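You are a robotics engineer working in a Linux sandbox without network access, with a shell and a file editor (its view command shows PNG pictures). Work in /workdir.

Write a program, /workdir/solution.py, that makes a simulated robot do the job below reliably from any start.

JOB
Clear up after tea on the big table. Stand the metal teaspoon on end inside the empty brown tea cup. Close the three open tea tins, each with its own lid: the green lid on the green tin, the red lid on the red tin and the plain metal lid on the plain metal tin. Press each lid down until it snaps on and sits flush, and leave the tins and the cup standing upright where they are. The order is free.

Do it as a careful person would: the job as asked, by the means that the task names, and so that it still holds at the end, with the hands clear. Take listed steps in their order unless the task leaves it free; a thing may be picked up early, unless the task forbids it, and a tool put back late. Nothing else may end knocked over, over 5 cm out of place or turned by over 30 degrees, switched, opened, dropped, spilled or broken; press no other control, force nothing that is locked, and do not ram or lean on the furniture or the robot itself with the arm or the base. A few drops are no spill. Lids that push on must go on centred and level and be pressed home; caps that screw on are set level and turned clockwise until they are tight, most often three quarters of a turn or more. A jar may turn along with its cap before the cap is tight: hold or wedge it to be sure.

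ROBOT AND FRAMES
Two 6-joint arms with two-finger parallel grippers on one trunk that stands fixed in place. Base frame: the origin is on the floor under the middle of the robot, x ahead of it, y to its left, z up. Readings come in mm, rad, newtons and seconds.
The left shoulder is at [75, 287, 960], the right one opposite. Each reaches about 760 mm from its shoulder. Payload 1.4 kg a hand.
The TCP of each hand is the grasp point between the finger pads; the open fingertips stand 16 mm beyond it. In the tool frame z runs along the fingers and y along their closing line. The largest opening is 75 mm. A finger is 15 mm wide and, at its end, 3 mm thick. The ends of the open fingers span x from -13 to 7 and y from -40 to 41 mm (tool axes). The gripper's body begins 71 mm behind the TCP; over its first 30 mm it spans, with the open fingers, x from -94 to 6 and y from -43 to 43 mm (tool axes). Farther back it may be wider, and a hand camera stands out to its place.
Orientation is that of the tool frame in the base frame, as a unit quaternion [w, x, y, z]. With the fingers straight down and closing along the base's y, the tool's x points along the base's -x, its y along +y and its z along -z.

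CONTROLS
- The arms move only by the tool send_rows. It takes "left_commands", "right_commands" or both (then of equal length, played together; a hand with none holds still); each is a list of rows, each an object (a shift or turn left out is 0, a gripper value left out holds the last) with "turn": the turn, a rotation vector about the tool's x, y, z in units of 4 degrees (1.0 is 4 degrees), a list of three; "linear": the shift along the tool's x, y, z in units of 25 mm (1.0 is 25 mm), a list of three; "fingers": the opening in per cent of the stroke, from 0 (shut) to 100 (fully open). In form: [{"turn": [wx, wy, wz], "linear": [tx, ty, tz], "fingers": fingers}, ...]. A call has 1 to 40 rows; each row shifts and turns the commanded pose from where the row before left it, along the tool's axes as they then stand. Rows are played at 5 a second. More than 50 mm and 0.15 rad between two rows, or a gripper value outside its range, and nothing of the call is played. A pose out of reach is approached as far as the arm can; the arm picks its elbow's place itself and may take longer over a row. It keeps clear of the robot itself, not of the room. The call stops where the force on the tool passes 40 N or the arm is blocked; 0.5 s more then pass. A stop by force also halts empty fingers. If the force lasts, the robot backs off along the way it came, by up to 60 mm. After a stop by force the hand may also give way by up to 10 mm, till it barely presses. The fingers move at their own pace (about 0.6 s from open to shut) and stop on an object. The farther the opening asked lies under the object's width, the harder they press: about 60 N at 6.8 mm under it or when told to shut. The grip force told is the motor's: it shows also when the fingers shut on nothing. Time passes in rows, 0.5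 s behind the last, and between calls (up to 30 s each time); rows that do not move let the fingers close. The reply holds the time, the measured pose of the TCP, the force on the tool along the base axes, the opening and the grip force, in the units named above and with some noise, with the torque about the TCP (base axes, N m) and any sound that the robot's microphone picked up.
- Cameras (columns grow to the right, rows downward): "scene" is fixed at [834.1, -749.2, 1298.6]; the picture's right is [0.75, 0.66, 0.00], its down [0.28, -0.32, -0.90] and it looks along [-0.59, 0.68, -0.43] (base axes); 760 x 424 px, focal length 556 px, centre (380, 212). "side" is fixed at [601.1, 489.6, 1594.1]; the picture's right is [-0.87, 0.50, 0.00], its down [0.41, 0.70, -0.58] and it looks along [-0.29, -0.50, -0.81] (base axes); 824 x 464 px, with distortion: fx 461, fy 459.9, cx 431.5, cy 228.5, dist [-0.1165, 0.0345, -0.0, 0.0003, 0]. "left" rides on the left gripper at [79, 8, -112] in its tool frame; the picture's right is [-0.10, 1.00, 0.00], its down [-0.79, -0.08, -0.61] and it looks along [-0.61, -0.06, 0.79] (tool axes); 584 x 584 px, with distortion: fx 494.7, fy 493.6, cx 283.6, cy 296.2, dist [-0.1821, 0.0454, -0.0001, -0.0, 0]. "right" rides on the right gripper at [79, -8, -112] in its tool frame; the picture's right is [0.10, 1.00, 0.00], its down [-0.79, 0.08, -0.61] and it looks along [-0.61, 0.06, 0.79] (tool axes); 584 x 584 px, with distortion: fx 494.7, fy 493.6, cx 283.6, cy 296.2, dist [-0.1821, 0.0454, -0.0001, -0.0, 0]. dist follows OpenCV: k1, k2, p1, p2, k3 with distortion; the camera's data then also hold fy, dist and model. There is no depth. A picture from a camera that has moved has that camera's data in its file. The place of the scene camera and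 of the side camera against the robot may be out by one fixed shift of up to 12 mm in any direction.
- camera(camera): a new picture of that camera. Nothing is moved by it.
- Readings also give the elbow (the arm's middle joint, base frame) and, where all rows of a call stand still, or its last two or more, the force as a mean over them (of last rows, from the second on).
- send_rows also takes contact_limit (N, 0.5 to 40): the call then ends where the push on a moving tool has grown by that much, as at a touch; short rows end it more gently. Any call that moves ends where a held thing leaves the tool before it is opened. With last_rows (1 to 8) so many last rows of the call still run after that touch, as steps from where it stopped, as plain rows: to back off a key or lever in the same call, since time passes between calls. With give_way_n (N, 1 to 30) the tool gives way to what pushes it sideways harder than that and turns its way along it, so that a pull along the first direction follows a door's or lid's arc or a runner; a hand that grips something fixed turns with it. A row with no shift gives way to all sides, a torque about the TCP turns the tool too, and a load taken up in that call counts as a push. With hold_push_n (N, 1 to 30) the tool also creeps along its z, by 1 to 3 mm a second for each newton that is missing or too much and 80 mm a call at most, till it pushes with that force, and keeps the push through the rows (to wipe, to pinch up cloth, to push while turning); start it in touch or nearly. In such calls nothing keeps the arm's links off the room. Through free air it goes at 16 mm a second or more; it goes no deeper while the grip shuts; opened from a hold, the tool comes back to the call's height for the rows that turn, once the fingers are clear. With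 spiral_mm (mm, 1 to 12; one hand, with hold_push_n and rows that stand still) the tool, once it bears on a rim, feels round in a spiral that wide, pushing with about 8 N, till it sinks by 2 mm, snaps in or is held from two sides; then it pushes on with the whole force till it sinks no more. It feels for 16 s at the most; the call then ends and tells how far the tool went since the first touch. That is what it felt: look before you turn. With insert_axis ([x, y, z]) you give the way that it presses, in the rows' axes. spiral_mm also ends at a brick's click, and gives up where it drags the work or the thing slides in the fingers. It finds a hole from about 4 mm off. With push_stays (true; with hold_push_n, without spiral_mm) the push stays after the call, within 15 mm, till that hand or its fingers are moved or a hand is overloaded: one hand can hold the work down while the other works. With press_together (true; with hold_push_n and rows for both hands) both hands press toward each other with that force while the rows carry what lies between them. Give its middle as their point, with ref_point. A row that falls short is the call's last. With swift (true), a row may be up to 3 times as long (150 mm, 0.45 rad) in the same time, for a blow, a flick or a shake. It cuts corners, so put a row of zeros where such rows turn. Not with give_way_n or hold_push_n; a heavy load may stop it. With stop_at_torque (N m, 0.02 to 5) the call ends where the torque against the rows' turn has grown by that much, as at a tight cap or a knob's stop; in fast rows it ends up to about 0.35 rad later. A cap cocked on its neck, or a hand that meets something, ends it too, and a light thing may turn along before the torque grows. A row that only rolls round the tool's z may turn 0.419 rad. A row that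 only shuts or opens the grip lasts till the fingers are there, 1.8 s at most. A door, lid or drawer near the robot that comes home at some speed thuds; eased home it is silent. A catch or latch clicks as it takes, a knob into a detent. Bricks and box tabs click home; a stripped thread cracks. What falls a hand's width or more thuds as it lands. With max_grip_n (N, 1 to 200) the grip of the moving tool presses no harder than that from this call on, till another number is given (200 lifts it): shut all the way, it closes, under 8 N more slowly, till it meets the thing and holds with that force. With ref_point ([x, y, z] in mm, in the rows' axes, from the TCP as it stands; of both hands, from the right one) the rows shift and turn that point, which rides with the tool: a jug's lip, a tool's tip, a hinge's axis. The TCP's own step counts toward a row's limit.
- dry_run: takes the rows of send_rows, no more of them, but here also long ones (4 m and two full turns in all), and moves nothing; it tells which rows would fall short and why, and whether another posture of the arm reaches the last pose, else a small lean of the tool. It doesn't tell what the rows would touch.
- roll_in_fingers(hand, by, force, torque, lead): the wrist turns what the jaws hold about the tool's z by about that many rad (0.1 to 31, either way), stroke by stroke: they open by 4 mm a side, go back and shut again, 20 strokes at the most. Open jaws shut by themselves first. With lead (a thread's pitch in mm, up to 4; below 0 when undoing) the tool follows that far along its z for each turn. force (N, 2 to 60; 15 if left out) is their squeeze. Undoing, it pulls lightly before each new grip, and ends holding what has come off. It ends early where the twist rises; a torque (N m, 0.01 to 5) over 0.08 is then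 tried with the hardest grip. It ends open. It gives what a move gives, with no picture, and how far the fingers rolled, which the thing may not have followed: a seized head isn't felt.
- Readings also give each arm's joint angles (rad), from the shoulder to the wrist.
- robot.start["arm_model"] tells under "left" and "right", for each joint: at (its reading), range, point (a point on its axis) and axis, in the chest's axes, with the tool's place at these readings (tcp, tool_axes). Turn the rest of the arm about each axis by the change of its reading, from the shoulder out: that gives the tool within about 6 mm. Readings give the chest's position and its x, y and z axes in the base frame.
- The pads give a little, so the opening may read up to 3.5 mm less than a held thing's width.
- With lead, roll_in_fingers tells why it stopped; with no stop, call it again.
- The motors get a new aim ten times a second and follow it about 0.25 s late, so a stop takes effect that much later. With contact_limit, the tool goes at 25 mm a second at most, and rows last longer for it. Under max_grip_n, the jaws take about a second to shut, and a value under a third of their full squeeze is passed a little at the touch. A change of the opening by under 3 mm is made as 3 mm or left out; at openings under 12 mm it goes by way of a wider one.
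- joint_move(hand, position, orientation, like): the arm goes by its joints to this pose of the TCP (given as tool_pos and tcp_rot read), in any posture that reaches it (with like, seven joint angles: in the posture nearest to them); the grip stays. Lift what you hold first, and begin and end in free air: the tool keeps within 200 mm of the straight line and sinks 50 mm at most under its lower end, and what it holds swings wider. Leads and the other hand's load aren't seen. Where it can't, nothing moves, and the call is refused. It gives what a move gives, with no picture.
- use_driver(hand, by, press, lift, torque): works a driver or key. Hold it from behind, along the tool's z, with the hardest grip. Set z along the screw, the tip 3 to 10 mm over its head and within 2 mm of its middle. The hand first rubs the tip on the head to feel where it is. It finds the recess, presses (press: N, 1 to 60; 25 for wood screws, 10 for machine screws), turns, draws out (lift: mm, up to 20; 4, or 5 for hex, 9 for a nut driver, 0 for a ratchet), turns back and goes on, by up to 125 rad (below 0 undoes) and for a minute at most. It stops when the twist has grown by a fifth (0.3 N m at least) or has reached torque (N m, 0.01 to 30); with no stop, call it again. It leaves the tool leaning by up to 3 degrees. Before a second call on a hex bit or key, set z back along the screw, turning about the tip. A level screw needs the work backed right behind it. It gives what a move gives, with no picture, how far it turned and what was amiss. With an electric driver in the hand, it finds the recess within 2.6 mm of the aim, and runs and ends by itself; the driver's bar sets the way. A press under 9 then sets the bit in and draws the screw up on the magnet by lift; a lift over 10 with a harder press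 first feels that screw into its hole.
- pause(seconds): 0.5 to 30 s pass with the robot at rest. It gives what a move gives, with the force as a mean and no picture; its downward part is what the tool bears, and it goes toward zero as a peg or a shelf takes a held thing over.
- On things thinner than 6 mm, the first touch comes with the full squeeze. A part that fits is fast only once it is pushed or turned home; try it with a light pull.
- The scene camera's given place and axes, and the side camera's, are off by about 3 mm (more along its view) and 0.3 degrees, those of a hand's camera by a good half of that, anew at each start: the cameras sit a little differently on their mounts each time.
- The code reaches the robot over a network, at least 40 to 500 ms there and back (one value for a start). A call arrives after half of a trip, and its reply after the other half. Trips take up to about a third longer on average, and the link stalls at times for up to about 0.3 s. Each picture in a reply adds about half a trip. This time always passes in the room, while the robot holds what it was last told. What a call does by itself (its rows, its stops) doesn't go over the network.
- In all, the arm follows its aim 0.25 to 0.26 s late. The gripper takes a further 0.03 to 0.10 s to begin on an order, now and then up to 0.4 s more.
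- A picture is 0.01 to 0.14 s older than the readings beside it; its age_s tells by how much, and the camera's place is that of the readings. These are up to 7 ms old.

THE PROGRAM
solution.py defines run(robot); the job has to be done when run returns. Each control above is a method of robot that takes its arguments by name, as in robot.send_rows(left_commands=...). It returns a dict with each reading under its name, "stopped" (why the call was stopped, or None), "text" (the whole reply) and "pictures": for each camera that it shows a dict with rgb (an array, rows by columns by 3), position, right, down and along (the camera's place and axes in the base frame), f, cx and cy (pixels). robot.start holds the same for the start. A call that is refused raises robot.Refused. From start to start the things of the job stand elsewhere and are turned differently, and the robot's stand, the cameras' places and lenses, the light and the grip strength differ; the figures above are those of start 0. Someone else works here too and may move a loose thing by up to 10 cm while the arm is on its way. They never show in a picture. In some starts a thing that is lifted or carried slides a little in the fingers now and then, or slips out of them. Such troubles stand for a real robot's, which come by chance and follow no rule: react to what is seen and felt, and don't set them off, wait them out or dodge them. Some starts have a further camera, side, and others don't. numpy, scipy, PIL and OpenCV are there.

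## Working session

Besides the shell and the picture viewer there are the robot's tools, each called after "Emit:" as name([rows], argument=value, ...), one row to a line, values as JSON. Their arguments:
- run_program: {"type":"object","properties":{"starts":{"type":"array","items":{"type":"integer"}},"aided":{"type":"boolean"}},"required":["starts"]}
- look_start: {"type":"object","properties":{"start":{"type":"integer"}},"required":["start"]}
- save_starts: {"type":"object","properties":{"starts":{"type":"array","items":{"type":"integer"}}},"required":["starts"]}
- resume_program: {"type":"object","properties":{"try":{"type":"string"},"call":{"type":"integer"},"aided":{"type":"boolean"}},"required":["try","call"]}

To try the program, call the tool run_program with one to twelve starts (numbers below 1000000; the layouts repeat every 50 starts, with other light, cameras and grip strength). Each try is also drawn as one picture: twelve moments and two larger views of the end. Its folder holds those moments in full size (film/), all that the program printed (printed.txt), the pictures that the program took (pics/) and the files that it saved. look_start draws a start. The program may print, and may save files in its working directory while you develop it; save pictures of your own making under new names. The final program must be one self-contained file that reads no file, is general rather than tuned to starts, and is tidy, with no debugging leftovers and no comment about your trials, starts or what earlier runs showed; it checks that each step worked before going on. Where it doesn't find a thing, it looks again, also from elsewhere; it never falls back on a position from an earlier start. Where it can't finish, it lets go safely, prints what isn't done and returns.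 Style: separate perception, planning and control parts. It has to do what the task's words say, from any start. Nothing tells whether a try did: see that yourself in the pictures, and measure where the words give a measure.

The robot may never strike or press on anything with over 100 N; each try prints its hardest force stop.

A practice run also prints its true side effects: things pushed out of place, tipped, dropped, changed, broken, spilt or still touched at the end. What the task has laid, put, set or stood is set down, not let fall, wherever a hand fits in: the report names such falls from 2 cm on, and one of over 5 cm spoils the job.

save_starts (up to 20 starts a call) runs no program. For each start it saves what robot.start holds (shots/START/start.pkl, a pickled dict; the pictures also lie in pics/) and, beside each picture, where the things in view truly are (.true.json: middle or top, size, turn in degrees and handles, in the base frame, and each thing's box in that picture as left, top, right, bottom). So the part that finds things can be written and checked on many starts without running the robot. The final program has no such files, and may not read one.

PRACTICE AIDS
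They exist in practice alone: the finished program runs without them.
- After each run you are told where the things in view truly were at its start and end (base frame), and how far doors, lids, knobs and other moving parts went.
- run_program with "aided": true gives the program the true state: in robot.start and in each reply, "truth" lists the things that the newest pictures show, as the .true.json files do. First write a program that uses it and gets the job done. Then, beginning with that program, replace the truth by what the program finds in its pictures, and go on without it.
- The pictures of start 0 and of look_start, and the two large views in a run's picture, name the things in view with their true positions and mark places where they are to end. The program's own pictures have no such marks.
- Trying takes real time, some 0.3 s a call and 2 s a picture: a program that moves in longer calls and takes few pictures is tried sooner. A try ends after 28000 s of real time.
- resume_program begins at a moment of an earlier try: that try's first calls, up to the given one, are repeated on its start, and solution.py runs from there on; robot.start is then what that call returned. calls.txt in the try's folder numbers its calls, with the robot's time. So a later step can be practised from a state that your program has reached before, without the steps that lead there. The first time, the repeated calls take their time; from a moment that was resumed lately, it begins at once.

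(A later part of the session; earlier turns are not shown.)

Emit:
run_program(starts=[146,435,202,207,212,219,221,230,233,241])

```text
start 146: the program ran to its end; ended at 273 s after 166 calls; force stops 0; side effects: none; picture: runs/032_start146/film.png
truly, at the start (base frame, mm): tea caddy middle [560.0, -148.0, 794.0], turned -78.0 degrees; tea caddy middle [546.0, 135.0, 794.0], turned 15.0 degrees; tea tin middle [585.0, 26.0, 805.0], turned 27.0 degrees; teaspoon middle [435.0, 13.0, 747.0], turned -41.0 degrees; brown tea cup middle [546.0, 350.0, 779.0], turned -17.0 degrees; tea caddy lid middle [450.0, 140.0, 754.0], turned 90.0 degrees; tea caddy lid middle [450.0, -240.0, 754.0], turned 90.0 degrees; tea tin lid middle [440.0, -120.0, 754.0], turned 90.0 degrees
truly, at the end (base frame, mm): tea caddy middle [559.0, -148.0, 794.0], turned -75.0 degrees; tea caddy middle [546.0, 139.0, 794.0], turned 9.0 degrees; tea tin middle [586.0, 27.0, 805.0], turned 25.0 degrees; teaspoon middle [560.0, 375.0, 814.0], turned -124.0 degrees; brown tea cup middle [546.0, 350.0, 779.0], turned -16.0 degrees; tea caddy lid middle [546.0, 139.0, 839.0], turned 81.0 degrees
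truly, parts that move: coffee mill crank turns from 0 (shut) to 360 (open) degrees: -0 at the start, -0 to -0 on the way, -0 at the end; coffee mill drawer slides from 0 (shut) to 70 (open) mm: -0 at the start, -0 to -0 on the way, -0 at the end; pickle press screw turns from 0 (shut) to 2160 (open) degrees: 0 at the start, 0 to 0 on the way, 0 at the end; pickle press spindle slides from 0 (shut) to 121 (open) mm: 0 at the start, 0 to 0 on the way, 0 at the end; pickle press plate slides from 0 (shut) to 25 (open) mm: -0 at the start, -0 to -0 on the way, -0 at the end; takoyaki griddle switch turns from 0 (shut) to 20 (open) degrees: 0 at the start, 0 to 0 on the way, 0 at the end; toaster browning dial turns from 0 (shut) to 250 (open) degrees: 100 at the start, 100 to 100 on the way, 100 at the end
metal tin: the metal lid has not snapped on
metal tin: no way to get at the metal tin
metal tin: no way to get at the metal tin
metal tin: no way to get at the metal tin
metal tin: no way to get at the metal tin
metal tin: no way to get at the metal tin
metal tin: no way to get at the metal tin
metal tin: no way to get at the metal tin
metal tin: no way to get at the metal tin
not done: metal tin

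start 435: the program ran to its end; ended at 277 s after 162 calls; force stops 0; side effects: none; picture: runs/032_start435/film.png
truly, at the start (base frame, mm): tea caddy middle [349.0, -173.0, 794.0], turned -69.0 degrees; tea caddy middle [537.0, 37.0, 794.0], turned 49.0 degrees; tea tin middle [441.0, -121.0, 805.0], turned 135.0 degrees; teaspoon middle [388.0, 66.0, 747.0], turned -22.0 degrees; brown tea cup middle [574.0, 266.0, 779.0], turned -112.0 degrees; tea caddy lid middle [255.0, -99.0, 754.0], turned 45.0 degrees; tea tin lid middle [332.0, -7.0, 754.0], turned 45.0 degrees; takoyaki griddle switch middle [333.0, -319.0, 770.0], turned to -0.0 degrees (shut 0.0, open 20.0); takoyaki griddle middle [445.0, -332.0, 775.0], turned -135.0 degrees; green tea cup middle [559.0, -149.0, 779.0], turned 45.0 degrees; tea caddy lid middle [523.0, 170.0, 754.0], turned 45.0 degrees
truly, at the end (base frame, mm): tea caddy middle [352.0, -174.0, 794.0], turned -70.0 degrees; tea caddy middle [535.0, 41.0, 794.0], turned 48.0 degrees; tea tin middle [440.0, -120.0, 805.0], turned 135.0 degrees; teaspoon middle [577.0, 248.0, 804.0], turned 108.0 degrees; brown tea cup middle [574.0, 266.0, 779.0], turned -112.0 degrees; portable gas stove middle [219.0, -629.0, 785.0], turned -135.0 degrees; takoyaki griddle switch middle [333.0, -319.0, 770.0], turned to -0.0 degrees (shut 0.0, open 20.0); portable gas stove cartridge lever middle [87.0, -558.0, 785.0], slid to 0.0 (shut 0.0, open 30.0); takoyaki griddle middle [445.0, -332.0, 775.0], turned -135.0 degrees; tea caddy lid middle [352.0, -174.0, 839.0], turned 60.0 degrees; portable gas stove cartridge cover middle [141.0, -741.0, 821.0], turned to -0.0 degrees (shut 0.0, open 100.0); gas cartridge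 middle [153.0, -725.0, 785.0], turned -135.0 degrees; octopus dumpling middle [505.0, -597.0, 759.0], turned 94.0 degrees; octopus dumpling middle [542.0, -593.0, 762.0], turned 44.0 degrees; dumpling dish middle [523.0, -608.0, 751.0], turned 45.0 degrees; octopus dumpling middle [532.0, -631.0, 761.0], turned 140.0 degrees
truly, parts that move: takoyaki griddle switch turns from 0 (shut) to 20 (open) degrees: -0 at the start, -0 to -0 on the way, -0 at the end; portable gas stove cartridge lever slides from 0 (shut) to 30 (open) mm: 0 at the start, 0 to 0 on the way, 0 at the end; portable gas stove cartridge cover turns from 0 (shut) to 100 (open) degrees: -0 at the start, -0 to -0 on the way, -0 at the end; coffee mill crank turns from 0 (shut) to 360 (open) degrees: -0 at the start, -0 to -0 on the way, -0 at the end; coffee mill drawer slides from 0 (shut) to 70 (open) mm: -0 at the start, -0 to -0 on the way, -0 at the end
all done

start 202: the program ran to its end; ended at 289 s after 148 calls; force stops 0; side effects: none; picture: runs/032_start202/film.png
truly, at the start (base frame, mm): tea caddy middle [450.0, -358.0, 794.0], turned -83.0 degrees; tea caddy middle [498.0, -1.0, 794.0], turned -4.0 degrees; tea tin middle [492.0, -110.0, 805.0], turned 43.0 degrees; teaspoon middle [357.0, -44.0, 747.0], turned -63.0 degrees; brown tea cup middle [369.0, 215.0, 779.0], turned 172.0 degrees; tea caddy lid middle [350.0, 90.0, 754.0], turned 90.0 degrees; tea tin lid middle [340.0, -170.0, 754.0], turned 90.0 degrees; tea caddy lid middle [350.0, -290.0, 754.0], turned 90.0 degrees; coffee mill crank middle [640.0, 202.0, 907.0], turned to -0.0 degrees (shut 0.0, open 360.0); takoyaki griddle switch middle [561.0, -390.0, 770.0], turned to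 -0.0 degrees (shut 0.0, open 20.0); sesame mortar middle [630.0, 40.0, 772.0], turned 90.0 degrees; green tea cup middle [600.0, -110.0, 779.0], turned 90.0 degrees; pestle middle [630.0, 146.0, 753.0], turned 91.0 degrees
truly, at the end (base frame, mm): tea caddy middle [448.0, -357.0, 794.0], turned -88.0 degrees; tea caddy middle [494.0, 1.0, 794.0], turned -3.0 degrees; tea tin middle [490.0, -110.0, 805.0], turned 44.0 degrees; teaspoon middle [374.0, 240.0, 810.0], turned -106.0 degrees; brown tea cup middle [369.0, 215.0, 779.0], turned 172.0 degrees; tea caddy lid middle [448.0, -357.0, 839.0], turned 122.0 degrees; kitchen timer middle [400.0, 785.0, 915.0], turned -180.0 degrees; takoyaki griddle switch middle [561.0, -390.0, 770.0], turned to -0.0 degrees (shut 0.0, open 20.0); pickle press screw middle [630.0, 521.0, 980.0], turned to 0.0 degrees (shut 0.0, open 2160.0); kitchen timer start key middle [366.0, 809.0, 930.0], slid to -0.0 (shut 0.0, open 3.0); pickle press spindle middle [630.0, 530.0, 947.0], slid to 0.0 (shut 0.0, open 121.0); kitchen timer seconds key middle [400.0, 809.0, 930.0], slid to -0.0 (shut 0.0, open 3.0); pickle press plate middle [630.0, 530.0, 875.0], slid to -0.0 (shut 0.0, open 25.0); kitchen timer minute key middle [434.0, 809.0, 930.0], slid to -0.0 (shut 0.0, open 3.0); tea tin lid middle [490.0, -110.0, 861.0], turned 89.0 degrees; pickle press middle [630.0, 530.0, 848.0], turned -90.0 degrees
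truly, parts that move: coffee mill crank turns from 0 (shut) to 360 (open) degrees: -0 at the start, -0 to -0 on the way, -0 at the end; takoyaki griddle switch turns from 0 (shut) to 20 (open) degrees: -0 at the start, -0 to -0 on the way, -0 at the end; coffee mill drawer slides from 0 (shut) to 70 (open) mm: -0 at the start, -0 to -0 on the way, -0 at the end; pickle press screw turns from 0 (shut) to 2160 (open) degrees: 0 at the start, 0 to 0 on the way, 0 at the end; pickle press spindle slides from 0 (shut) to 121 (open) mm: 0 at the start, 0 to 0 on the way, 0 at the end; pickle press plate slides from 0 (shut) to 25 (open) mm: -0 at the start, -0 to -0 on the way, -0 at the end; kitchen timer start key slides from 0 (shut) to 3 (open) mm: -0 at the start, -0 to -0 on the way, -0 at the end; kitchen timer seconds key slides from 0 (shut) to 3 (open) mm: -0 at the start, -0 to -0 on the way, -0 at the end
all done

start 207: the program ran to its end; ended at 338 s after 172 calls; force stops 0; side effects: none; picture: runs/032_start207/film.png
truly, at the start (base frame, mm): tea caddy middle [530.0, -171.0, 794.0], turned 139.0 degrees; tea caddy middle [492.0, 238.0, 794.0], turned -80.0 degrees; tea tin middle [552.0, -14.0, 805.0], turned 100.0 degrees; teaspoon middle [387.0, 96.0, 747.0], turned -159.0 degrees; brown tea cup middle [444.0, 352.0, 779.0], turned -123.0 degrees; tea caddy lid middle [400.0, 190.0, 754.0], turned 90.0 degrees; tea tin lid middle [390.0, -70.0, 754.0], turned 90.0 degrees; tea caddy lid middle [400.0, -190.0, 754.0], turned 90.0 degrees; takoyaki griddle switch middle [611.0, -290.0, 770.0], turned to -0.0 degrees (shut 0.0, open 20.0); coffee mill crank middle [690.0, 302.0, 907.0], turned to -0.0 degrees (shut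 0.0, open 360.0); portable gas stove cartridge lever middle [606.0, -633.0, 785.0], slid to 0.0 (shut 0.0, open 30.0); green tea cup middle [650.0, -10.0, 779.0], turned 90.0 degrees
truly, at the end (base frame, mm): tea caddy middle [525.0, -169.0, 794.0], turned 141.0 degrees; tea caddy middle [490.0, 240.0, 794.0], turned -85.0 degrees; tea tin middle [549.0, -15.0, 805.0], turned 100.0 degrees; teaspoon middle [452.0, 329.0, 810.0], turned 104.0 degrees; brown tea cup middle [444.0, 352.0, 779.0], turned -123.0 degrees; tea caddy lid middle [490.0, 240.0, 839.0], turned 58.0 degrees; tea caddy lid middle [525.0, -169.0, 839.0], turned 85.0 degrees; portable gas stove cartridge lever middle [606.0, -633.0, 785.0], slid to 0.0 (shut 0.0, open 30.0); takoyaki griddle switch middle [611.0, -290.0, 770.0], turned to -0.0 degrees (shut 0.0, open 20.0)
truly, parts that move: takoyaki griddle switch turns from 0 (shut) to 20 (open) degrees: -0 at the start, -0 to -0 on the way, -0 at the end; coffee mill crank turns from 0 (shut) to 360 (open) degrees: -0 at the start, -0 to -0 on the way, -0 at the end; portable gas stove cartridge lever slides from 0 (shut) to 30 (open) mm: 0 at the start, 0 to 0 on the way, 0 at the end; coffee mill drawer slides from 0 (shut) to 70 (open) mm: -0 at the start, -0 to -0 on the way, -0 at the end; pickle press plate slides from 0 (shut) to 25 (open) mm: -0 at the start, -0 to -0 on the way, -0 at the end; portable gas stove gas pointer turns from 0 (shut) to 60 (open) degrees: -0 at the start, -0 to -0 on the way, -0 at the end; toaster browning dial turns from 0 (shut) to 250 (open) degrees: 100 at the start, 100 to 100 on the way, 100 at the end; pickle press screw turns from 0 (shut) to 2160 (open) degrees: 0 at the start, 0 to 0 on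 the way, 0 at the end
all done

start 212: the program ran to its end; ended at 1291 s after 582 calls; force stops 0; side effects: none; picture: runs/032_start212/film.png
truly, at the start (base frame, mm): tea caddy middle [579.0, -144.0, 794.0], turned -143.0 degrees; tea caddy middle [571.0, 159.0, 794.0], turned -34.0 degrees; tea tin middle [535.0, -22.0, 805.0], turned 165.0 degrees; teaspoon middle [430.0, 108.0, 747.0], turned -166.0 degrees; brown tea cup middle [447.0, 285.0, 779.0], turned -96.0 degrees; tea caddy lid middle [450.0, 190.0, 754.0], turned 90.0 degrees; tea tin lid middle [440.0, -70.0, 754.0], turned 90.0 degrees; tea caddy lid middle [450.0, -190.0, 754.0], turned 90.0 degrees
truly, at the end (base frame, mm): tea caddy middle [573.0, -143.0, 794.0], turned -136.0 degrees; tea caddy middle [568.0, 159.0, 794.0], turned -33.0 degrees; tea tin middle [535.0, -22.0, 805.0], turned 165.0 degrees; teaspoon middle [430.0, 293.0, 804.0], turned -42.0 degrees; brown tea cup middle [447.0, 285.0, 779.0], turned -96.0 degrees; tea caddy lid middle [568.0, 159.0, 839.0], turned 50.0 degrees
truly, parts that move: coffee mill crank turns from 0 (shut) to 360 (open) degrees: -0 at the start, -0 to -0 on the way, -0 at the end; coffee mill drawer slides from 0 (shut) to 70 (open) mm: -0 at the start, -0 to -0 on the way, -0 at the end; pickle press screw turns from 0 (shut) to 2160 (open) degrees: 0 at the start, 0 to 0 on the way, 0 at the end; pickle press spindle slides from 0 (shut) to 121 (open) mm: 0 at the start, 0 to 0 on the way, 0 at the end; takoyaki griddle switch turns from 0 (shut) to 20 (open) degrees: -0 at the start, -0 to -0 on the way, -0 at the end; portable gas stove cartridge lever slides from 0 (shut) to 30 (open) mm: 0 at the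 start, 0 to 0 on the way, 0 at the end; toaster browning dial turns from 0 (shut) to 250 (open) degrees: 100 at the start, 100 to 100 on the way, 100 at the end; pickle press plate slides from 0 (shut) to 25 (open) mm: -0 at the start, -0 to -0 on the way, -0 at the end
spoon: a pose was out of reach
spoon: stopped in row 5 (left hand): the held thing left the tool; the commanded pose is now the measured one
spoon: not found: spoon
spoon: not found: spoon
spoon: not found: spoon
spoon: not found: spoon
spoon: not found: spoon
spoon: not found: spoon
spoon: not found: spoon
not done: spoon

start 219: the program ran to its end; ended at 549 s after 210 calls; force stops 0; side effects: none; picture: runs/032_start219/film.png
truly, at the start (base frame, mm): tea caddy middle [580.0, -225.0, 794.0], turned 17.0 degrees; tea caddy middle [545.0, 13.0, 794.0], turned 107.0 degrees; tea tin middle [582.0, -101.0, 805.0], turned -135.0 degrees; teaspoon middle [432.0, -34.0, 747.0], turned 91.0 degrees; brown tea cup middle [531.0, 259.0, 779.0], turned 153.0 degrees; tea caddy lid middle [450.0, 90.0, 754.0], turned 90.0 degrees; tea caddy lid middle [450.0, -290.0, 754.0], turned 90.0 degrees; tea tin lid middle [440.0, -170.0, 754.0], turned 90.0 degrees
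truly, at the end (base frame, mm): tea caddy middle [580.0, -226.0, 794.0], turned 22.0 degrees; tea caddy middle [539.0, 17.0, 794.0], turned 101.0 degrees; tea tin middle [579.0, -101.0, 805.0], turned -135.0 degrees; teaspoon middle [432.0, -34.0, 747.0], turned 91.0 degrees; brown tea cup middle [531.0, 259.0, 779.0], turned 153.0 degrees; kitchen timer middle [500.0, 785.0, 915.0], turned -180.0 degrees; tea caddy lid middle [580.0, -226.0, 839.0], turned 94.0 degrees
truly, parts that move: coffee mill crank turns from 0 (shut) to 360 (open) degrees: -0 at the start, -0 to -0 on the way, -0 at the end; coffee mill drawer slides from 0 (shut) to 70 (open) mm: -0 at the start, -0 to -0 on the way, -0 at the end; pickle press screw turns from 0 (shut) to 2160 (open) degrees: 0 at the start, 0 to 0 on the way, 0 at the end; pickle press spindle slides from 0 (shut) to 121 (open) mm: 0 at the start, 0 to 0 on the way, 0 at the end; pickle press plate slides from 0 (shut) to 25 (open) mm: -0 at the start, -0 to -0 on the way, -0 at the end; takoyaki griddle switch turns from 0 (shut) to 20 (open) degrees: -0 at the start, -0 to -0 on the way, -0 at the end
spoon: no way to get at the spoon
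spoon: no way to get at the spoon
spoon: no way to get at the spoon
spoon: no way to get at the spoon
spoon: no way to get at the spoon
spoon: no way to get at the spoon
spoon: no way to get at the spoon
spoon: no way to get at the spoon
spoon: no way to get at the spoon
not done: spoon

start 221: the program ran to its end; ended at 325 s after 171 calls; force stops 0; side effects: none; picture: runs/032_start221/film.png
truly, at the start (base frame, mm): tea caddy middle [518.0, -296.0, 794.0], turned -28.0 degrees; tea caddy middle [498.0, 92.0, 794.0], turned -108.0 degrees; tea tin middle [535.0, -48.0, 805.0], turned 35.0 degrees; teaspoon middle [374.0, -2.0, 747.0], turned -126.0 degrees; brown tea cup middle [471.0, 264.0, 779.0], turned 68.0 degrees; tea caddy lid middle [400.0, 140.0, 754.0], turned 90.0 degrees; tea tin lid middle [390.0, -120.0, 754.0], turned 90.0 degrees; tea caddy lid middle [400.0, -240.0, 754.0], turned 90.0 degrees
truly, at the end (base frame, mm): tea caddy middle [517.0, -295.0, 794.0], turned -29.0 degrees; tea caddy middle [489.0, 94.0, 794.0], turned -117.0 degrees; tea tin middle [534.0, -49.0, 805.0], turned 34.0 degrees; teaspoon middle [477.0, 241.0, 808.0], turned 83.0 degrees; brown tea cup middle [471.0, 264.0, 779.0], turned 68.0 degrees; tea caddy lid middle [517.0, -295.0, 839.0], turned 89.0 degrees; takoyaki griddle switch middle [611.0, -340.0, 770.0], turned to -0.0 degrees (shut 0.0, open 20.0); pickle press screw middle [680.0, 571.0, 980.0], turned to 0.0 degrees (shut 0.0, open 2160.0); tea caddy lid middle [489.0, 94.0, 839.0], turned 104.0 degrees; kitchen timer middle [450.0, 835.0, 915.0], turned -180.0 degrees; pickle press spindle middle [680.0, 580.0, 947.0], slid to 0.0 (shut 0.0, open 121.0)
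truly, parts that move: coffee mill crank turns from 0 (shut) to 360 (open) degrees: -0 at the start, -0 to -0 on the way, -0 at the end; coffee mill drawer slides from 0 (shut) to 70 (open) mm: -0 at the start, -0 to -0 on the way, -0 at the end; pickle press screw turns from 0 (shut) to 2160 (open) degrees: 0 at the start, 0 to 0 on the way, 0 at the end; pickle press spindle slides from 0 (shut) to 121 (open) mm: 0 at the start, 0 to 0 on the way, 0 at the end; pickle press plate slides from 0 (shut) to 25 (open) mm: -0 at the start, -0 to -0 on the way, -0 at the end; kitchen timer start key slides from 0 (shut) to 3 (open) mm: -0 at the start, -0 to -0 on the way, -0 at the end; takoyaki griddle switch turns from 0 (shut) to 20 (open) degrees: -0 at the start, -0 to -0 on the way, -0 at the end; portable gas stove cartridge lever slides from 0 (shut) to 30 (open) mm: 0 at the start, 0 to 0 on the way, 0 at the end
all done

start 230: the program ran to its end; ended at 346 s after 171 calls; force stops 0; side effects: none; picture: runs/032_start230/film.png
truly, at the start (base frame, mm): tea caddy middle [505.0, -189.0, 794.0], turned -131.0 degrees; tea caddy middle [529.0, 180.0, 794.0], turned 89.0 degrees; tea tin middle [475.0, -12.0, 805.0], turned 179.0 degrees; teaspoon middle [446.0, 102.0, 747.0], turned 175.0 degrees; brown tea cup middle [570.0, 402.0, 779.0], turned 46.0 degrees; tea caddy lid middle [400.0, 190.0, 754.0], turned 90.0 degrees; tea tin lid middle [390.0, -70.0, 754.0], turned 90.0 degrees; tea caddy lid middle [400.0, -190.0, 754.0], turned 90.0 degrees; coffee mill crank middle [690.0, 303.0, 907.0], turned to -0.0 degrees (shut 0.0, open 360.0); takoyaki griddle switch middle [611.0, -290.0, 770.0], turned to -0.0 degrees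 (shut 0.0, open 20.0)
truly, at the end (base frame, mm): tea caddy middle [497.0, -188.0, 794.0], turned -128.0 degrees; tea caddy middle [523.0, 179.0, 794.0], turned 91.0 degrees; tea tin middle [474.0, -15.0, 805.0], turned -179.0 degrees; teaspoon middle [578.0, 382.0, 806.0], turned 119.0 degrees; brown tea cup middle [570.0, 402.0, 779.0], turned 46.0 degrees; tea caddy lid middle [497.0, -188.0, 839.0], turned 94.0 degrees; tea caddy lid middle [523.0, 179.0, 839.0], turned 98.0 degrees; portable gas stove cartridge lever middle [606.0, -633.0, 785.0], slid to 0.0 (shut 0.0, open 30.0); takoyaki griddle switch middle [611.0, -290.0, 770.0], turned to -0.0 degrees (shut 0.0, open 20.0)
truly, parts that move: coffee mill crank turns from 0 (shut) to 360 (open) degrees: -0 at the start, -0 to -0 on the way, -0 at the end; takoyaki griddle switch turns from 0 (shut) to 20 (open) degrees: -0 at the start, -0 to -0 on the way, -0 at the end; coffee mill drawer slides from 0 (shut) to 70 (open) mm: -0 at the start, -0 to -0 on the way, -0 at the end; pickle press screw turns from 0 (shut) to 2160 (open) degrees: 0 at the start, 0 to 0 on the way, 0 at the end; pickle press spindle slides from 0 (shut) to 121 (open) mm: 0 at the start, 0 to 0 on the way, 0 at the end; portable gas stove gas pointer turns from 0 (shut) to 60 (open) degrees: -0 at the start, -0 to -0 on the way, -0 at the end; toaster browning dial turns from 0 (shut) to 250 (open) degrees: 100 at the start, 100 to 100 on the way, 100 at the end; pickle press plate slides from 0 (shut) to 25 (open) mm: -0 at the start, -0 to -0 on the way, -0 at the end
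all done

start 233: the program ran to its end; ended at 339 s after 182 calls; force stops 0; side effects: none; picture: runs/032_start233/film.png
truly, at the start (base frame, mm): tea caddy middle [565.0, -302.0, 794.0], turned 134.0 degrees; tea caddy middle [585.0, 38.0, 794.0], turned 36.0 degrees; tea tin middle [570.0, -115.0, 805.0], turned -124.0 degrees; teaspoon middle [426.0, -59.0, 747.0], turned -164.0 degrees; brown tea cup middle [564.0, 292.0, 779.0], turned -177.0 degrees; tea caddy lid middle [450.0, 90.0, 754.0], turned 90.0 degrees; tea caddy lid middle [450.0, -290.0, 754.0], turned 90.0 degrees; tea tin lid middle [440.0, -170.0, 754.0], turned 90.0 degrees
truly, at the end (base frame, mm): tea caddy middle [562.0, -301.0, 794.0], turned 132.0 degrees; tea caddy middle [580.0, 39.0, 794.0], turned 29.0 degrees; tea tin middle [570.0, -115.0, 805.0], turned -124.0 degrees; teaspoon middle [567.0, 317.0, 810.0], turned -106.0 degrees; brown tea cup middle [564.0, 292.0, 779.0], turned -177.0 degrees; tea caddy lid middle [562.0, -301.0, 839.0], turned 88.0 degrees; kitchen timer start key middle [466.0, 809.0, 930.0], slid to -0.0 (shut 0.0, open 3.0); kitchen timer middle [500.0, 785.0, 915.0], turned -180.0 degrees; kitchen timer seconds key middle [500.0, 809.0, 930.0], slid to -0.0 (shut 0.0, open 3.0)
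truly, parts that move: coffee mill crank turns from 0 (shut) to 360 (open) degrees: -0 at the start, -0 to -0 on the way, -0 at the end; coffee mill drawer slides from 0 (shut) to 70 (open) mm: -0 at the start, -0 to -0 on the way, -0 at the end; pickle press screw turns from 0 (shut) to 2160 (open) degrees: 0 at the start, 0 to 0 on the way, 0 at the end; pickle press spindle slides from 0 (shut) to 121 (open) mm: 0 at the start, 0 to 0 on the way, 0 at the end; pickle press plate slides from 0 (shut) to 25 (open) mm: -0 at the start, -0 to -0 on the way, -0 at the end; kitchen timer start key slides from 0 (shut) to 3 (open) mm: -0 at the start, -0 to -0 on the way, -0 at the end; kitchen timer seconds key slides from 0 (shut) to 3 (open) mm: -0 at the start, -0 to -0 on the way, -0 at the end; takoyaki griddle switch turns from 0 (shut) to 20 (open) degrees: -0 at the start, -0 to -0 on the way, -0 at the end
spoon: the spoon is not where it was
all done

start 241: the program ran to its end; ended at 316 s after 173 calls; force stops 0; side effects: none; picture: runs/032_start241/film.png
truly, at the start (base frame, mm): tea caddy middle [595.0, -314.0, 794.0], turned 168.0 degrees; tea caddy middle [564.0, 58.0, 794.0], turned 73.0 degrees; tea tin middle [587.0, -82.0, 805.0], turned 53.0 degrees; teaspoon middle [409.0, -32.0, 747.0], turned 116.0 degrees; brown tea cup middle [471.0, 261.0, 779.0], turned 155.0 degrees; tea caddy lid middle [450.0, 90.0, 754.0], turned 90.0 degrees; tea caddy lid middle [450.0, -290.0, 754.0], turned 90.0 degrees; tea tin lid middle [440.0, -170.0, 754.0], turned 90.0 degrees
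truly, at the end (base frame, mm): tea caddy middle [594.0, -312.0, 794.0], turned 159.0 degrees; tea caddy middle [559.0, 60.0, 794.0], turned 70.0 degrees; tea tin middle [587.0, -82.0, 805.0], turned 52.0 degrees; teaspoon middle [475.0, 284.0, 808.0], turned -105.0 degrees; brown tea cup middle [471.0, 261.0, 779.0], turned 155.0 degrees; tea caddy lid middle [594.0, -312.0, 839.0], turned 87.0 degrees; kitchen timer middle [500.0, 785.0, 915.0], turned -180.0 degrees
truly, parts that move: coffee mill crank turns from 0 (shut) to 360 (open) degrees: -0 at the start, -0 to -0 on the way, -0 at the end; coffee mill drawer slides from 0 (shut) to 70 (open) mm: -0 at the start, -0 to -0 on the way, -0 at the end; pickle press screw turns from 0 (shut) to 2160 (open) degrees: 0 at the start, 0 to 0 on the way, 0 at the end; pickle press spindle slides from 0 (shut) to 121 (open) mm: 0 at the start, 0 to 0 on the way, 0 at the end; pickle press plate slides from 0 (shut) to 25 (open) mm: -0 at the start, -0 to -0 on the way, -0 at the end; takoyaki griddle switch turns from 0 (shut) to 20 (open) degrees: -0 at the start, -0 to -0 on the way, -0 at the end
all done
```

```bash
cd /workdir && ls dev dev/src && wc -l dev/src/* && cat dev/build.sh && ls runs/032_start146 runs/032_start146/pics | head -100
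```

```text
dev:
ba.py
ba2.py
base0.py
build.sh
cups.py
e1.py
e2.py
e3.py
e4.py
e5.py
e6.py
e7.py
ends.py
err.pkl
err.py
err2.py
exlib.py
final_v26.py
final_v27.py
final_v28.py
fit0.py
geo.py
kin.py
lib.py
logs.py
moved.py
p.npy
rec.py
sh.py
src
src_v1
src_v14
src_v23
src_v25
src_v25b
src_v26
src_v27
src_v28
state.py
sum.py
t1.py
t10.py
t11.py
t12.py
t13.py
t14.py
t2.py
t20.py
t21.py
t22.py
t23.py
t24.py
t25.py
t26.py
t27.py
t28.py
t29.py
t3.py
t30.py
t31.py
t32.py
t33.py
t34.py
t4.py
t40.py
t41.py
t42.py
t43.py
t44.py
t45.py
t46.py
t47.py
t48.py
t49.py
t5.py
t50.py
t51.py
t52.py
t53.py
t54.py
t55.py
t56.py
t57.py
t6.py
t60.py
t61.py
t62.py
t63.py
t64.py
t65.py
t66.py
t67.py
t68.py
t69.py
t7.py
t8.py
t9.py
tr.py
truth.py
unused.py
x1.py
x2.py
x3.py
x4.py
x5.py
x6.py
x7.py
x8.py

dev/src:
00_head.py
10_arm.py
20_view.py
22_fit.py
24_find.py
26_scene.py
30_plan.py
40_control.py
50_job.py
  111 dev/src/00_head.py
  134 dev/src/10_arm.py
   89 dev/src/20_view.py
  167 dev/src/22_fit.py
  181 dev/src/24_find.py
  167 dev/src/26_scene.py
  280 dev/src/30_plan.py
  116 dev/src/40_control.py
  512 dev/src/50_job.py
 1757 total
#!/bin/bash
cd /workdir
if [ "$1" = final ]; then cat dev/src/*.py | grep -v '#D$' > solution.py; else cat dev/src/*.py dev/rec.py > solution.py; fi
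python -c "import ast;ast.parse(open('/workdir/solution.py').read())" && wc -l solution.py
runs/032_start146:
calls.txt
film
film.png
pics
printed.txt
solution.py

runs/032_start146/pics:
000_left.json
000_left.png
000_right.json
000_right.png
000_scene.json
000_scene.png
000_side.json
000_side.png
005_left.json
005_left.png
008_left.json
008_left.png
010_left.json
010_left.png
013_left.json
013_left.png
018_right.json
018_right.png
021_right.json
021_right.png
023_right.json
023_right.png
025_right.json
025_right.png
029_right.json
029_right.png
033_right.json
033_right.png
043_right.json
043_right.png
048_right.json
048_right.png
051_right.json
051_right.png
073_right.json
073_right.png
077_left.json
077_left.png
081_left.json
081_left.png
087_left.json
087_left.png
092_left.json
092_left.png
095_left.json
095_left.png
115_left.json
115_left.png
118_left.json
118_left.png
121_left.json
121_left.png
129_left.json
129_left.png
134_left.json
134_left.png
138_left.json
138_left.png
163_left.json
163_left.png
165_left.json
165_left.png
168_left.json
168_left.png
169_scene.json
169_scene.png
172_left.json
172_left.png
185_scene.json
185_scene.png
196_left.json
196_left.png
```

View /workdir/runs/032_start146/film.png

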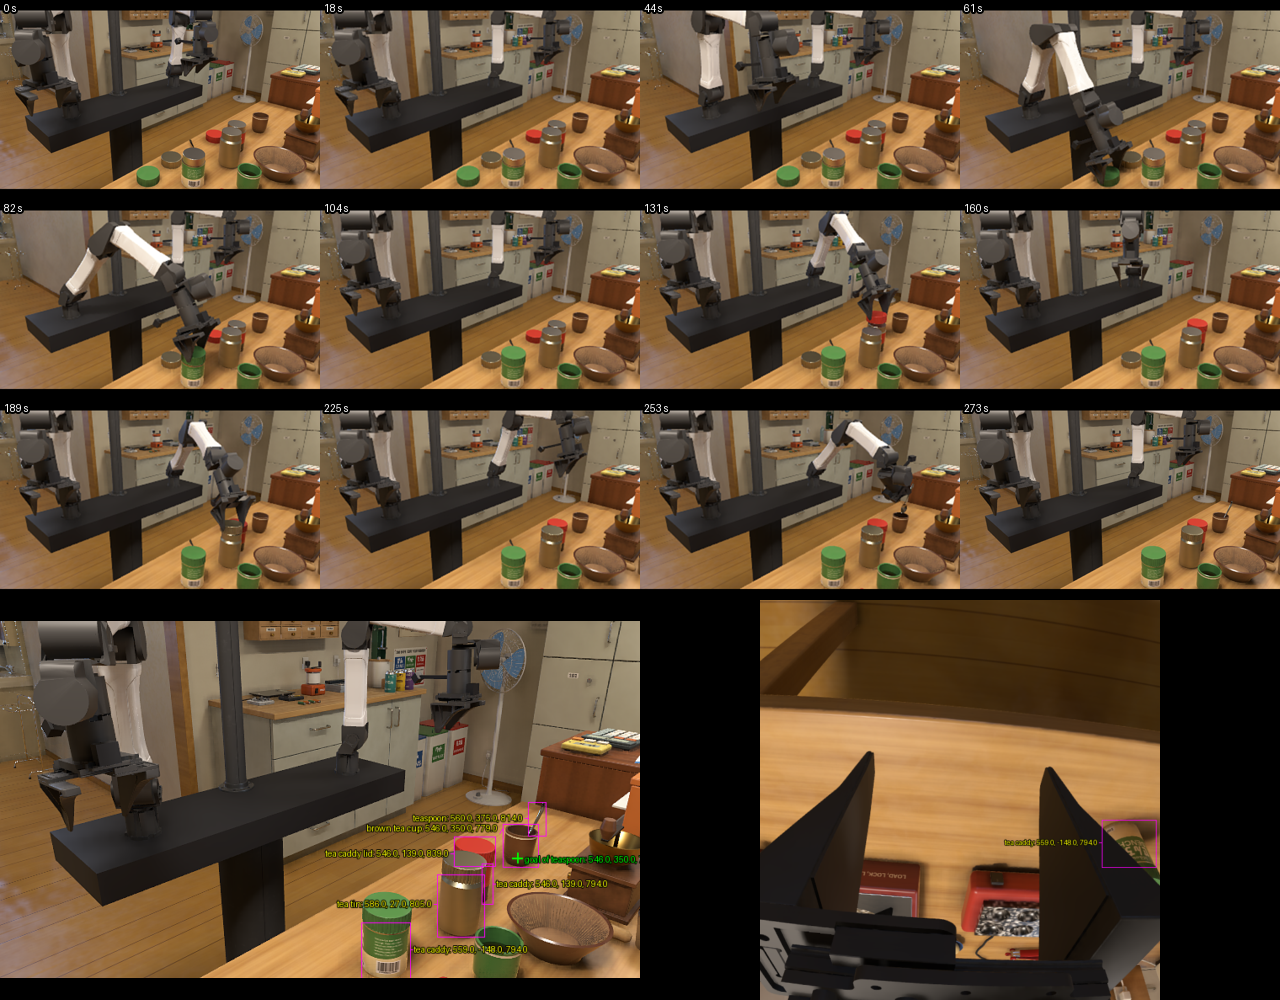

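```bash
cd /workdir && cat dev/src/00_head.py dev/src/10_arm.py dev/src/20_view.py
```

```text
"""Clear up after tea: close three tins with their lids, stand the teaspoon in the brown cup.

Parts: geometry, the arm's model, perception, planning, control, and the job itself.
Lengths are in mm, angles in rad, positions in the base frame unless said otherwise.
"""
from contextlib import suppress
from dataclasses import dataclass
from itertools import combinations, product
from typing import NamedTuple

import cv2
import numpy as np
from scipy.ndimage import maximum_filter
from scipy.optimize import least_squares
from scipy.spatial.transform import Rotation

# ============================================================ geometry

UP = np.array([0.0, 0.0, 1.0])
DEG = np.pi / 180


def length(v):
    return np.linalg.norm(v, axis=-1)


def unit(v):
    return v / np.maximum(np.linalg.norm(v, axis=-1, keepdims=True), 1e-12)


def rot_x(a):
    c, s = np.cos(a), np.sin(a)
    return np.array([[1, 0, 0], [0, c, -s], [0, s, c]])


def rot_y(a):
    c, s = np.cos(a), np.sin(a)
    return np.array([[c, 0, s], [0, 1, 0], [-s, 0, c]])


def rot_z(a):
    c, s = np.cos(a), np.sin(a)
    return np.array([[c, -s, 0], [s, c, 0], [0, 0, 1]])


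def turn_by(vector):
    return Rotation.from_rotvec(vector).as_matrix()


def turn_of(matrix):
    return Rotation.from_matrix(matrix).as_rotvec()


def angle_between(a, b):
    return np.arctan2(length(np.cross(a, b)), a @ b)


def turn_between(a, b):
    """The shortest turn that takes direction a to direction b."""
    return turn_by(unit(np.cross(a, b)) * angle_between(a, b))


def heading(yaw):
    return np.array([np.cos(yaw), np.sin(yaw), 0.0])


def yaw_of(v):
    return np.arctan2(v[1], v[0])


def across(v, axis):
    """The part of v that lies square to a unit axis."""
    return v - (v @ axis)[..., None] * axis


def square_to(axis):
    """Two unit vectors square to an axis and to each other; for an upright one, y and -x."""
    first = unit(np.cross(axis, [1.0, 0.0, 0.0] if abs(axis[0]) < 0.8 else UP))
    return first, np.cross(axis, first)


def circle(axis, count):
    """Unit vectors evenly spread round an axis."""
    first, second = square_to(axis)
    angles = np.linspace(0, 2 * np.pi, count, endpoint=False)
    return np.outer(np.cos(angles), first) + np.outer(np.sin(angles), second)


def hand_axes(yaw, pitch):
    """Tool axes with a level closing line; the fingers lean by pitch from straight down toward yaw."""
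    return rot_z(yaw) @ rot_y(np.pi - pitch)


class Pose(NamedTuple):
    pos: np.ndarray
    axes: np.ndarray

    def apply(self, points):
        return self.pos + points @ self.axes.T

    def shifted(self, by):
        return Pose(self.pos + by, self.axes)

    def then(self, inner):
        """Where a pose lies that is given in this one's frame."""
        return Pose(self.apply(inner.pos), self.axes @ inner.axes)

    def inverse(self):
        return Pose(-self.pos @ self.axes, self.axes.T)


# ============================================================ the arm's model

class Kinematics:
    """Closed-form model of one arm as its motors read it, measured out of robot.start['arm_model']."""

    def __init__(self, model, chest):
        used = [0, 1, 3, 4, 5, 6]
        points = np.array(model["point"])[used] + chest
        axes = np.array(model["axis"])[used]
        tcp, tool = np.array(model["tcp"]) + chest, np.array(model["tool_axes"]).T
        wrist = points[4] + axes[4] * ((points[3] - points[4]) @ axes[4])
        self.foot = np.array([points[0, 0], points[0, 1], points[1, 2]])
        self.crank = length(points[1, :2] - points[0, :2])
        self.upper = length(points[2] - points[1])
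        self.fore = length(points[3] - points[2])
        self.neck = length(wrist - points[3])
        self.wrist_to_tcp = tool.T @ (tcp - wrist)
        self.home = self.inverse(Pose(tcp, tool))
        sign = np.sign(np.sum(self.frames(self.home)[1] * axes, axis=1))
        spans = np.array(model["range"])[used] - np.array(model["at"])[used, None]
        self.limits = np.sort(self.home[:, None] + sign[:, None] * spans, axis=1)

    def frames(self, q):
        """The pose of the TCP, the joints' axes, and points on them."""
        turn = rot_z(q[0])
        side = turn[:, 1]
        pitch = np.cumsum(q[1:4])
        link = [turn @ [np.sin(a), 0.0, np.cos(a)] for a in pitch]
        shoulder = self.foot + self.crank * turn[:, 0]
        elbow = shoulder + self.upper * link[0]
        knuckle = elbow + self.fore * link[1]
        wrist = knuckle + self.neck * link[2]
        hand = turn @ rot_y(pitch[2])
        tool = hand @ rot_x(q[4]) @ rot_z(q[5])
        axes = np.array([UP, side, side, side, hand[:, 0], tool[:, 2]])
        points = np.array([self.foot, shoulder, elbow, knuckle, wrist, wrist])
        return Pose(wrist + tool @ self.wrist_to_tcp, tool), axes, points

    def pose(self, q):
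        return self.frames(q)[0]

    def inverse(self, pose):
        """Joint angles for a pose; the elbow is straight where the pose is too far."""
        wrist = pose.apply(-self.wrist_to_tcp) - self.foot
        yaw = yaw_of(wrist)
        local = rot_z(-yaw) @ pose.axes
        pitch = np.arctan2(local[0, 2], local[2, 2]) % (2 * np.pi)
        swing = -np.arcsin(np.clip(local[1, 2], -1, 1))
        roll = yaw_of((rot_x(-swing) @ rot_y(-pitch) @ local)[:, 0])
        out = length(wrist[:2]) - self.crank - self.neck * np.sin(pitch)
        high = wrist[2] - self.neck * np.cos(pitch)
        cosine = (out ** 2 + high ** 2 - self.upper ** 2 - self.fore ** 2) / (2 * self.upper * self.fore)
        bend = np.arccos(np.clip(cosine, -1, 1))
        lift = np.arctan2(out, high) - np.arctan2(self.fore * np.sin(bend), self.upper + self.fore * np.cos(bend))
        return np.array([yaw, lift, bend, pitch - lift - bend, swing, roll])

    def room(self, q):
        """How far the joints are from the nearest limit, or from a straight elbow."""
        return min(np.min(q - self.limits[:, 0]), np.min(self.limits[:, 1] - q), q[2] - 0.25)

    def allowed(self, q):
        """The nearest joint angles that keep within the limits, with the elbow bent."""
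        short = max(0.2 - q[2], 0.0)
        bent = q + short * np.array([0, -0.5, 1, -0.5, 0, 0])
        return np.clip(bent, self.limits[:, 0] + 0.01, self.limits[:, 1] - 0.01)

    def levers(self, q):
        """How the TCP moves with each joint, one row a joint."""
        pose, axes, points = self.frames(q)
        return np.cross(axes, pose.pos - points)


def read_pose(reply, side):
    w, x, y, z = reply[f"{side}_tcp_rot"]
    return Pose(np.array(reply[f"{side}_tool_pos"], float), Rotation.from_quat([x, y, z, w]).as_matrix())


def camera_pose(picture):
    u, _, vt = np.linalg.svd(np.array([picture["right"], picture["down"], picture["along"]], float).T)
    return Pose(np.array(picture["position"], float), u @ vt)


class ArmModel:
    """Where a hand truly is for given joint readings. The errors are learnt from the hand's pictures."""

    JOINT_DOUBT = np.array([0.5, 0.5, 0.5, 3.0, 3.0, 3.0]) * DEG
    PLACE_DOUBT = 5.0

    def __init__(self, start, side):
        self.side = side
        self.kinematics = Kinematics(start["arm_model"][side], np.array(start["chest position"]))
        self.mount = read_pose(start, side).inverse().then(camera_pose(start["pictures"][side]))
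        self.mount_error = np.zeros(3)
        self.errors = np.zeros(9)

    def pose(self, joints):
        return self.kinematics.pose(joints + self.errors[:6]).shifted(self.errors[6:])

    def joints(self, pose):
        return self.kinematics.inverse(pose.shifted(-self.errors[6:])) - self.errors[:6]

    def between(self, start, goal, part):
        """The pose that part of the way along: the TCP goes straight, the hand turns as the joints do."""
        first, last = self.joints(start), self.joints(goal)
        return Pose(start.pos + part * (goal.pos - start.pos), self.pose(first + part * (last - first)).axes)

    def joints_in(self, picture):
        """The joint readings at which the hand took a picture."""
        return self.kinematics.inverse(camera_pose(picture).then(self.mount.inverse()))

    def room(self, pose):
        """How freely a pose is reached, in rad of the joints; below zero, it is not."""
        joints = self.joints(pose)
        return min(self.kinematics.room(joints), self.kinematics.room(joints + self.errors[:6]),
                   0.03 + self.gap_to_trunk(self.kinematics.pose(joints)) / 100)

    def gap_to_trunk(self, pose):
        """How much nearer the robot lets a hand come to the trunk's beam and to its own arm's foot."""
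        tcp, camera, wrist = pose.apply(np.array([np.zeros(3), self.mount.pos, -self.kinematics.wrist_to_tcp])) \
            - self.kinematics.foot
        return min(max(camera[0] - 135, camera[2] + 75), max(tcp[0] - 175, tcp[2] + 60),
                   length(camera[:2]) - 100, max(length(wrist[:2]) - 195, wrist[2] - 60))

    def bearing(self, place):
        """The yaw of a place as seen from the arm's foot."""
        return yaw_of(place - self.kinematics.foot)

    def strain(self):
        """The errors as multiples of what is to be expected of them."""
        home = self.kinematics.home
        shift = self.pose(home).pos - self.kinematics.pose(home).pos
        return np.r_[self.errors[:6] / self.JOINT_DOUBT, shift / self.PLACE_DOUBT]


# ============================================================ perception: pictures

TABLE = 740.0
OPEN = 75.0

# Corners of a finger, of its carrier and of the gripper's body in the tool frame; the first two count y from the pad.
FINGER_HULL = np.array([[7, 0, 16], [-7, 0, 16], [7, 3.5, 16], [7, 9, -12], [-20, 0, -12], [7, 26, -56],
                        [7, 26, -75], [7, 0, -75], [-60, 0, -75], [-60, 26, -75]], float)
CARRIER_HULL = np.array(list(product((-92, 7), (0, 26), (-58, -70))), float)
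BODY_HULL = np.array(list(product((-95, 8), (-44, 44), (-68, -100))), float)


def gripper_hulls(opening):
    fingers = product((FINGER_HULL, CARRIER_HULL), (-1, 1))
    return [BODY_HULL] + [(hull + [0, opening / 2, 0]) * [1, side, 1] for hull, side in fingers]


class Picture:
    """One picture, with its camera's lens and place."""

    def __init__(self, picture):
        self.eye, self.axes = camera_pose(picture)
        self.focal = np.array([picture["f"], picture.get("fy", picture["f"])], float)
        self.middle = np.array([picture["cx"], picture["cy"]], float) - 0.5
        self.dist = np.array(picture.get("dist", np.zeros(5)), float)
        rgb = np.asarray(picture["rgb"])[..., :3].astype(np.float32) / 255
        self.lab = cv2.cvtColor(cv2.GaussianBlur(rgb, (0, 0), 0.7), cv2.COLOR_RGB2Lab)
        self.free = np.zeros(rgb.shape[:2], np.uint8)
        self.free[2:-2, 2:-2] = 1

    def cover(self, points, margin=5):
        """Mark what lies behind a convex body as hidden."""
        hull = cv2.convexHull(np.clip(self.project(points), -3000, 3000).astype(np.int32))
        cv2.fillConvexPoly(self.free, hull, 0)
        cv2.polylines(self.free, [hull], True, 0, 2 * margin)

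    def project(self, points):
        local = (points - self.eye) @ self.axes
        xy = local[..., :2] / np.maximum(local[..., 2:], 1.0)
        r2 = np.minimum(np.sum(xy ** 2, axis=-1, keepdims=True), 1.5)
        k1, k2, _, _, k3 = self.dist
        return xy * (1 + r2 * (k1 + r2 * (k2 + r2 * k3))) * self.focal + self.middle

    def colours(self, pixels):
        return resample(self.lab, pixels, cv2.INTER_LINEAR)

    def sees(self, pixels):
        return resample(self.free, pixels, cv2.INTER_NEAREST) > 0


class View(Picture):
    """A picture of a hand's camera, with the camera placed where the hand truly is."""

    def __init__(self, picture, model, opening):
        super().__init__(picture)
        self.model, self.joints = model, model.joints_in(picture)
        self.place()
        for hull in gripper_hulls(opening):
            self.cover(self.hand.apply(hull))

    def place(self):
        """Put the camera where the arm's model now says it was."""
        self.hand = self.model.pose(self.joints)
        self.eye, self.axes = self.hand.then(self.model.mount.shifted(self.model.mount_error))


def resample(image, pixels, how):
    flat = pixels.reshape(-1, pixels.shape[-2], 2).astype(np.float32)
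    values = cv2.remap(image, flat, None, how, borderMode=cv2.BORDER_REPLICATE)
    return values.reshape(pixels.shape[:-1] + image.shape[2:])


def centre_camera(model, views):
    """Correct the camera's place along the closing line, by where the dark open fingers show."""
    z = np.linspace(-10, 12, 12)
    inner = np.stack([np.interp(z, (-12, 16), (-20, -7)), np.interp(z, (-12, 12), (-1.1, 0.4)), z], axis=1)
    outer = np.stack([7 + 0 * z, np.interp(z, (-12, 12), (7.4, 3.2)), z], axis=1)
    shifts = np.multiply.outer(np.arange(-4, 4, 0.1), [0, 1, 0])
    contrast = np.zeros(len(shifts))
    for view, side, (edge, outward) in product(views, (-1, 1), ((inner, -1), (outer, 1))):
        for off in (-0.7, 0.7):
            line = (edge + [0, OPEN / 2 + off * outward, 0]) * [1, side, 1]
            light = view.colours(view.project(view.hand.apply(line + shifts[:, None])))[..., 0]
            contrast += np.sign(off) * light.mean(axis=1)
    model.mount_error -= shifts[np.argmax(cv2.blur(contrast[:, None], (1, 9)))]
    for view in views:
        view.place()
```

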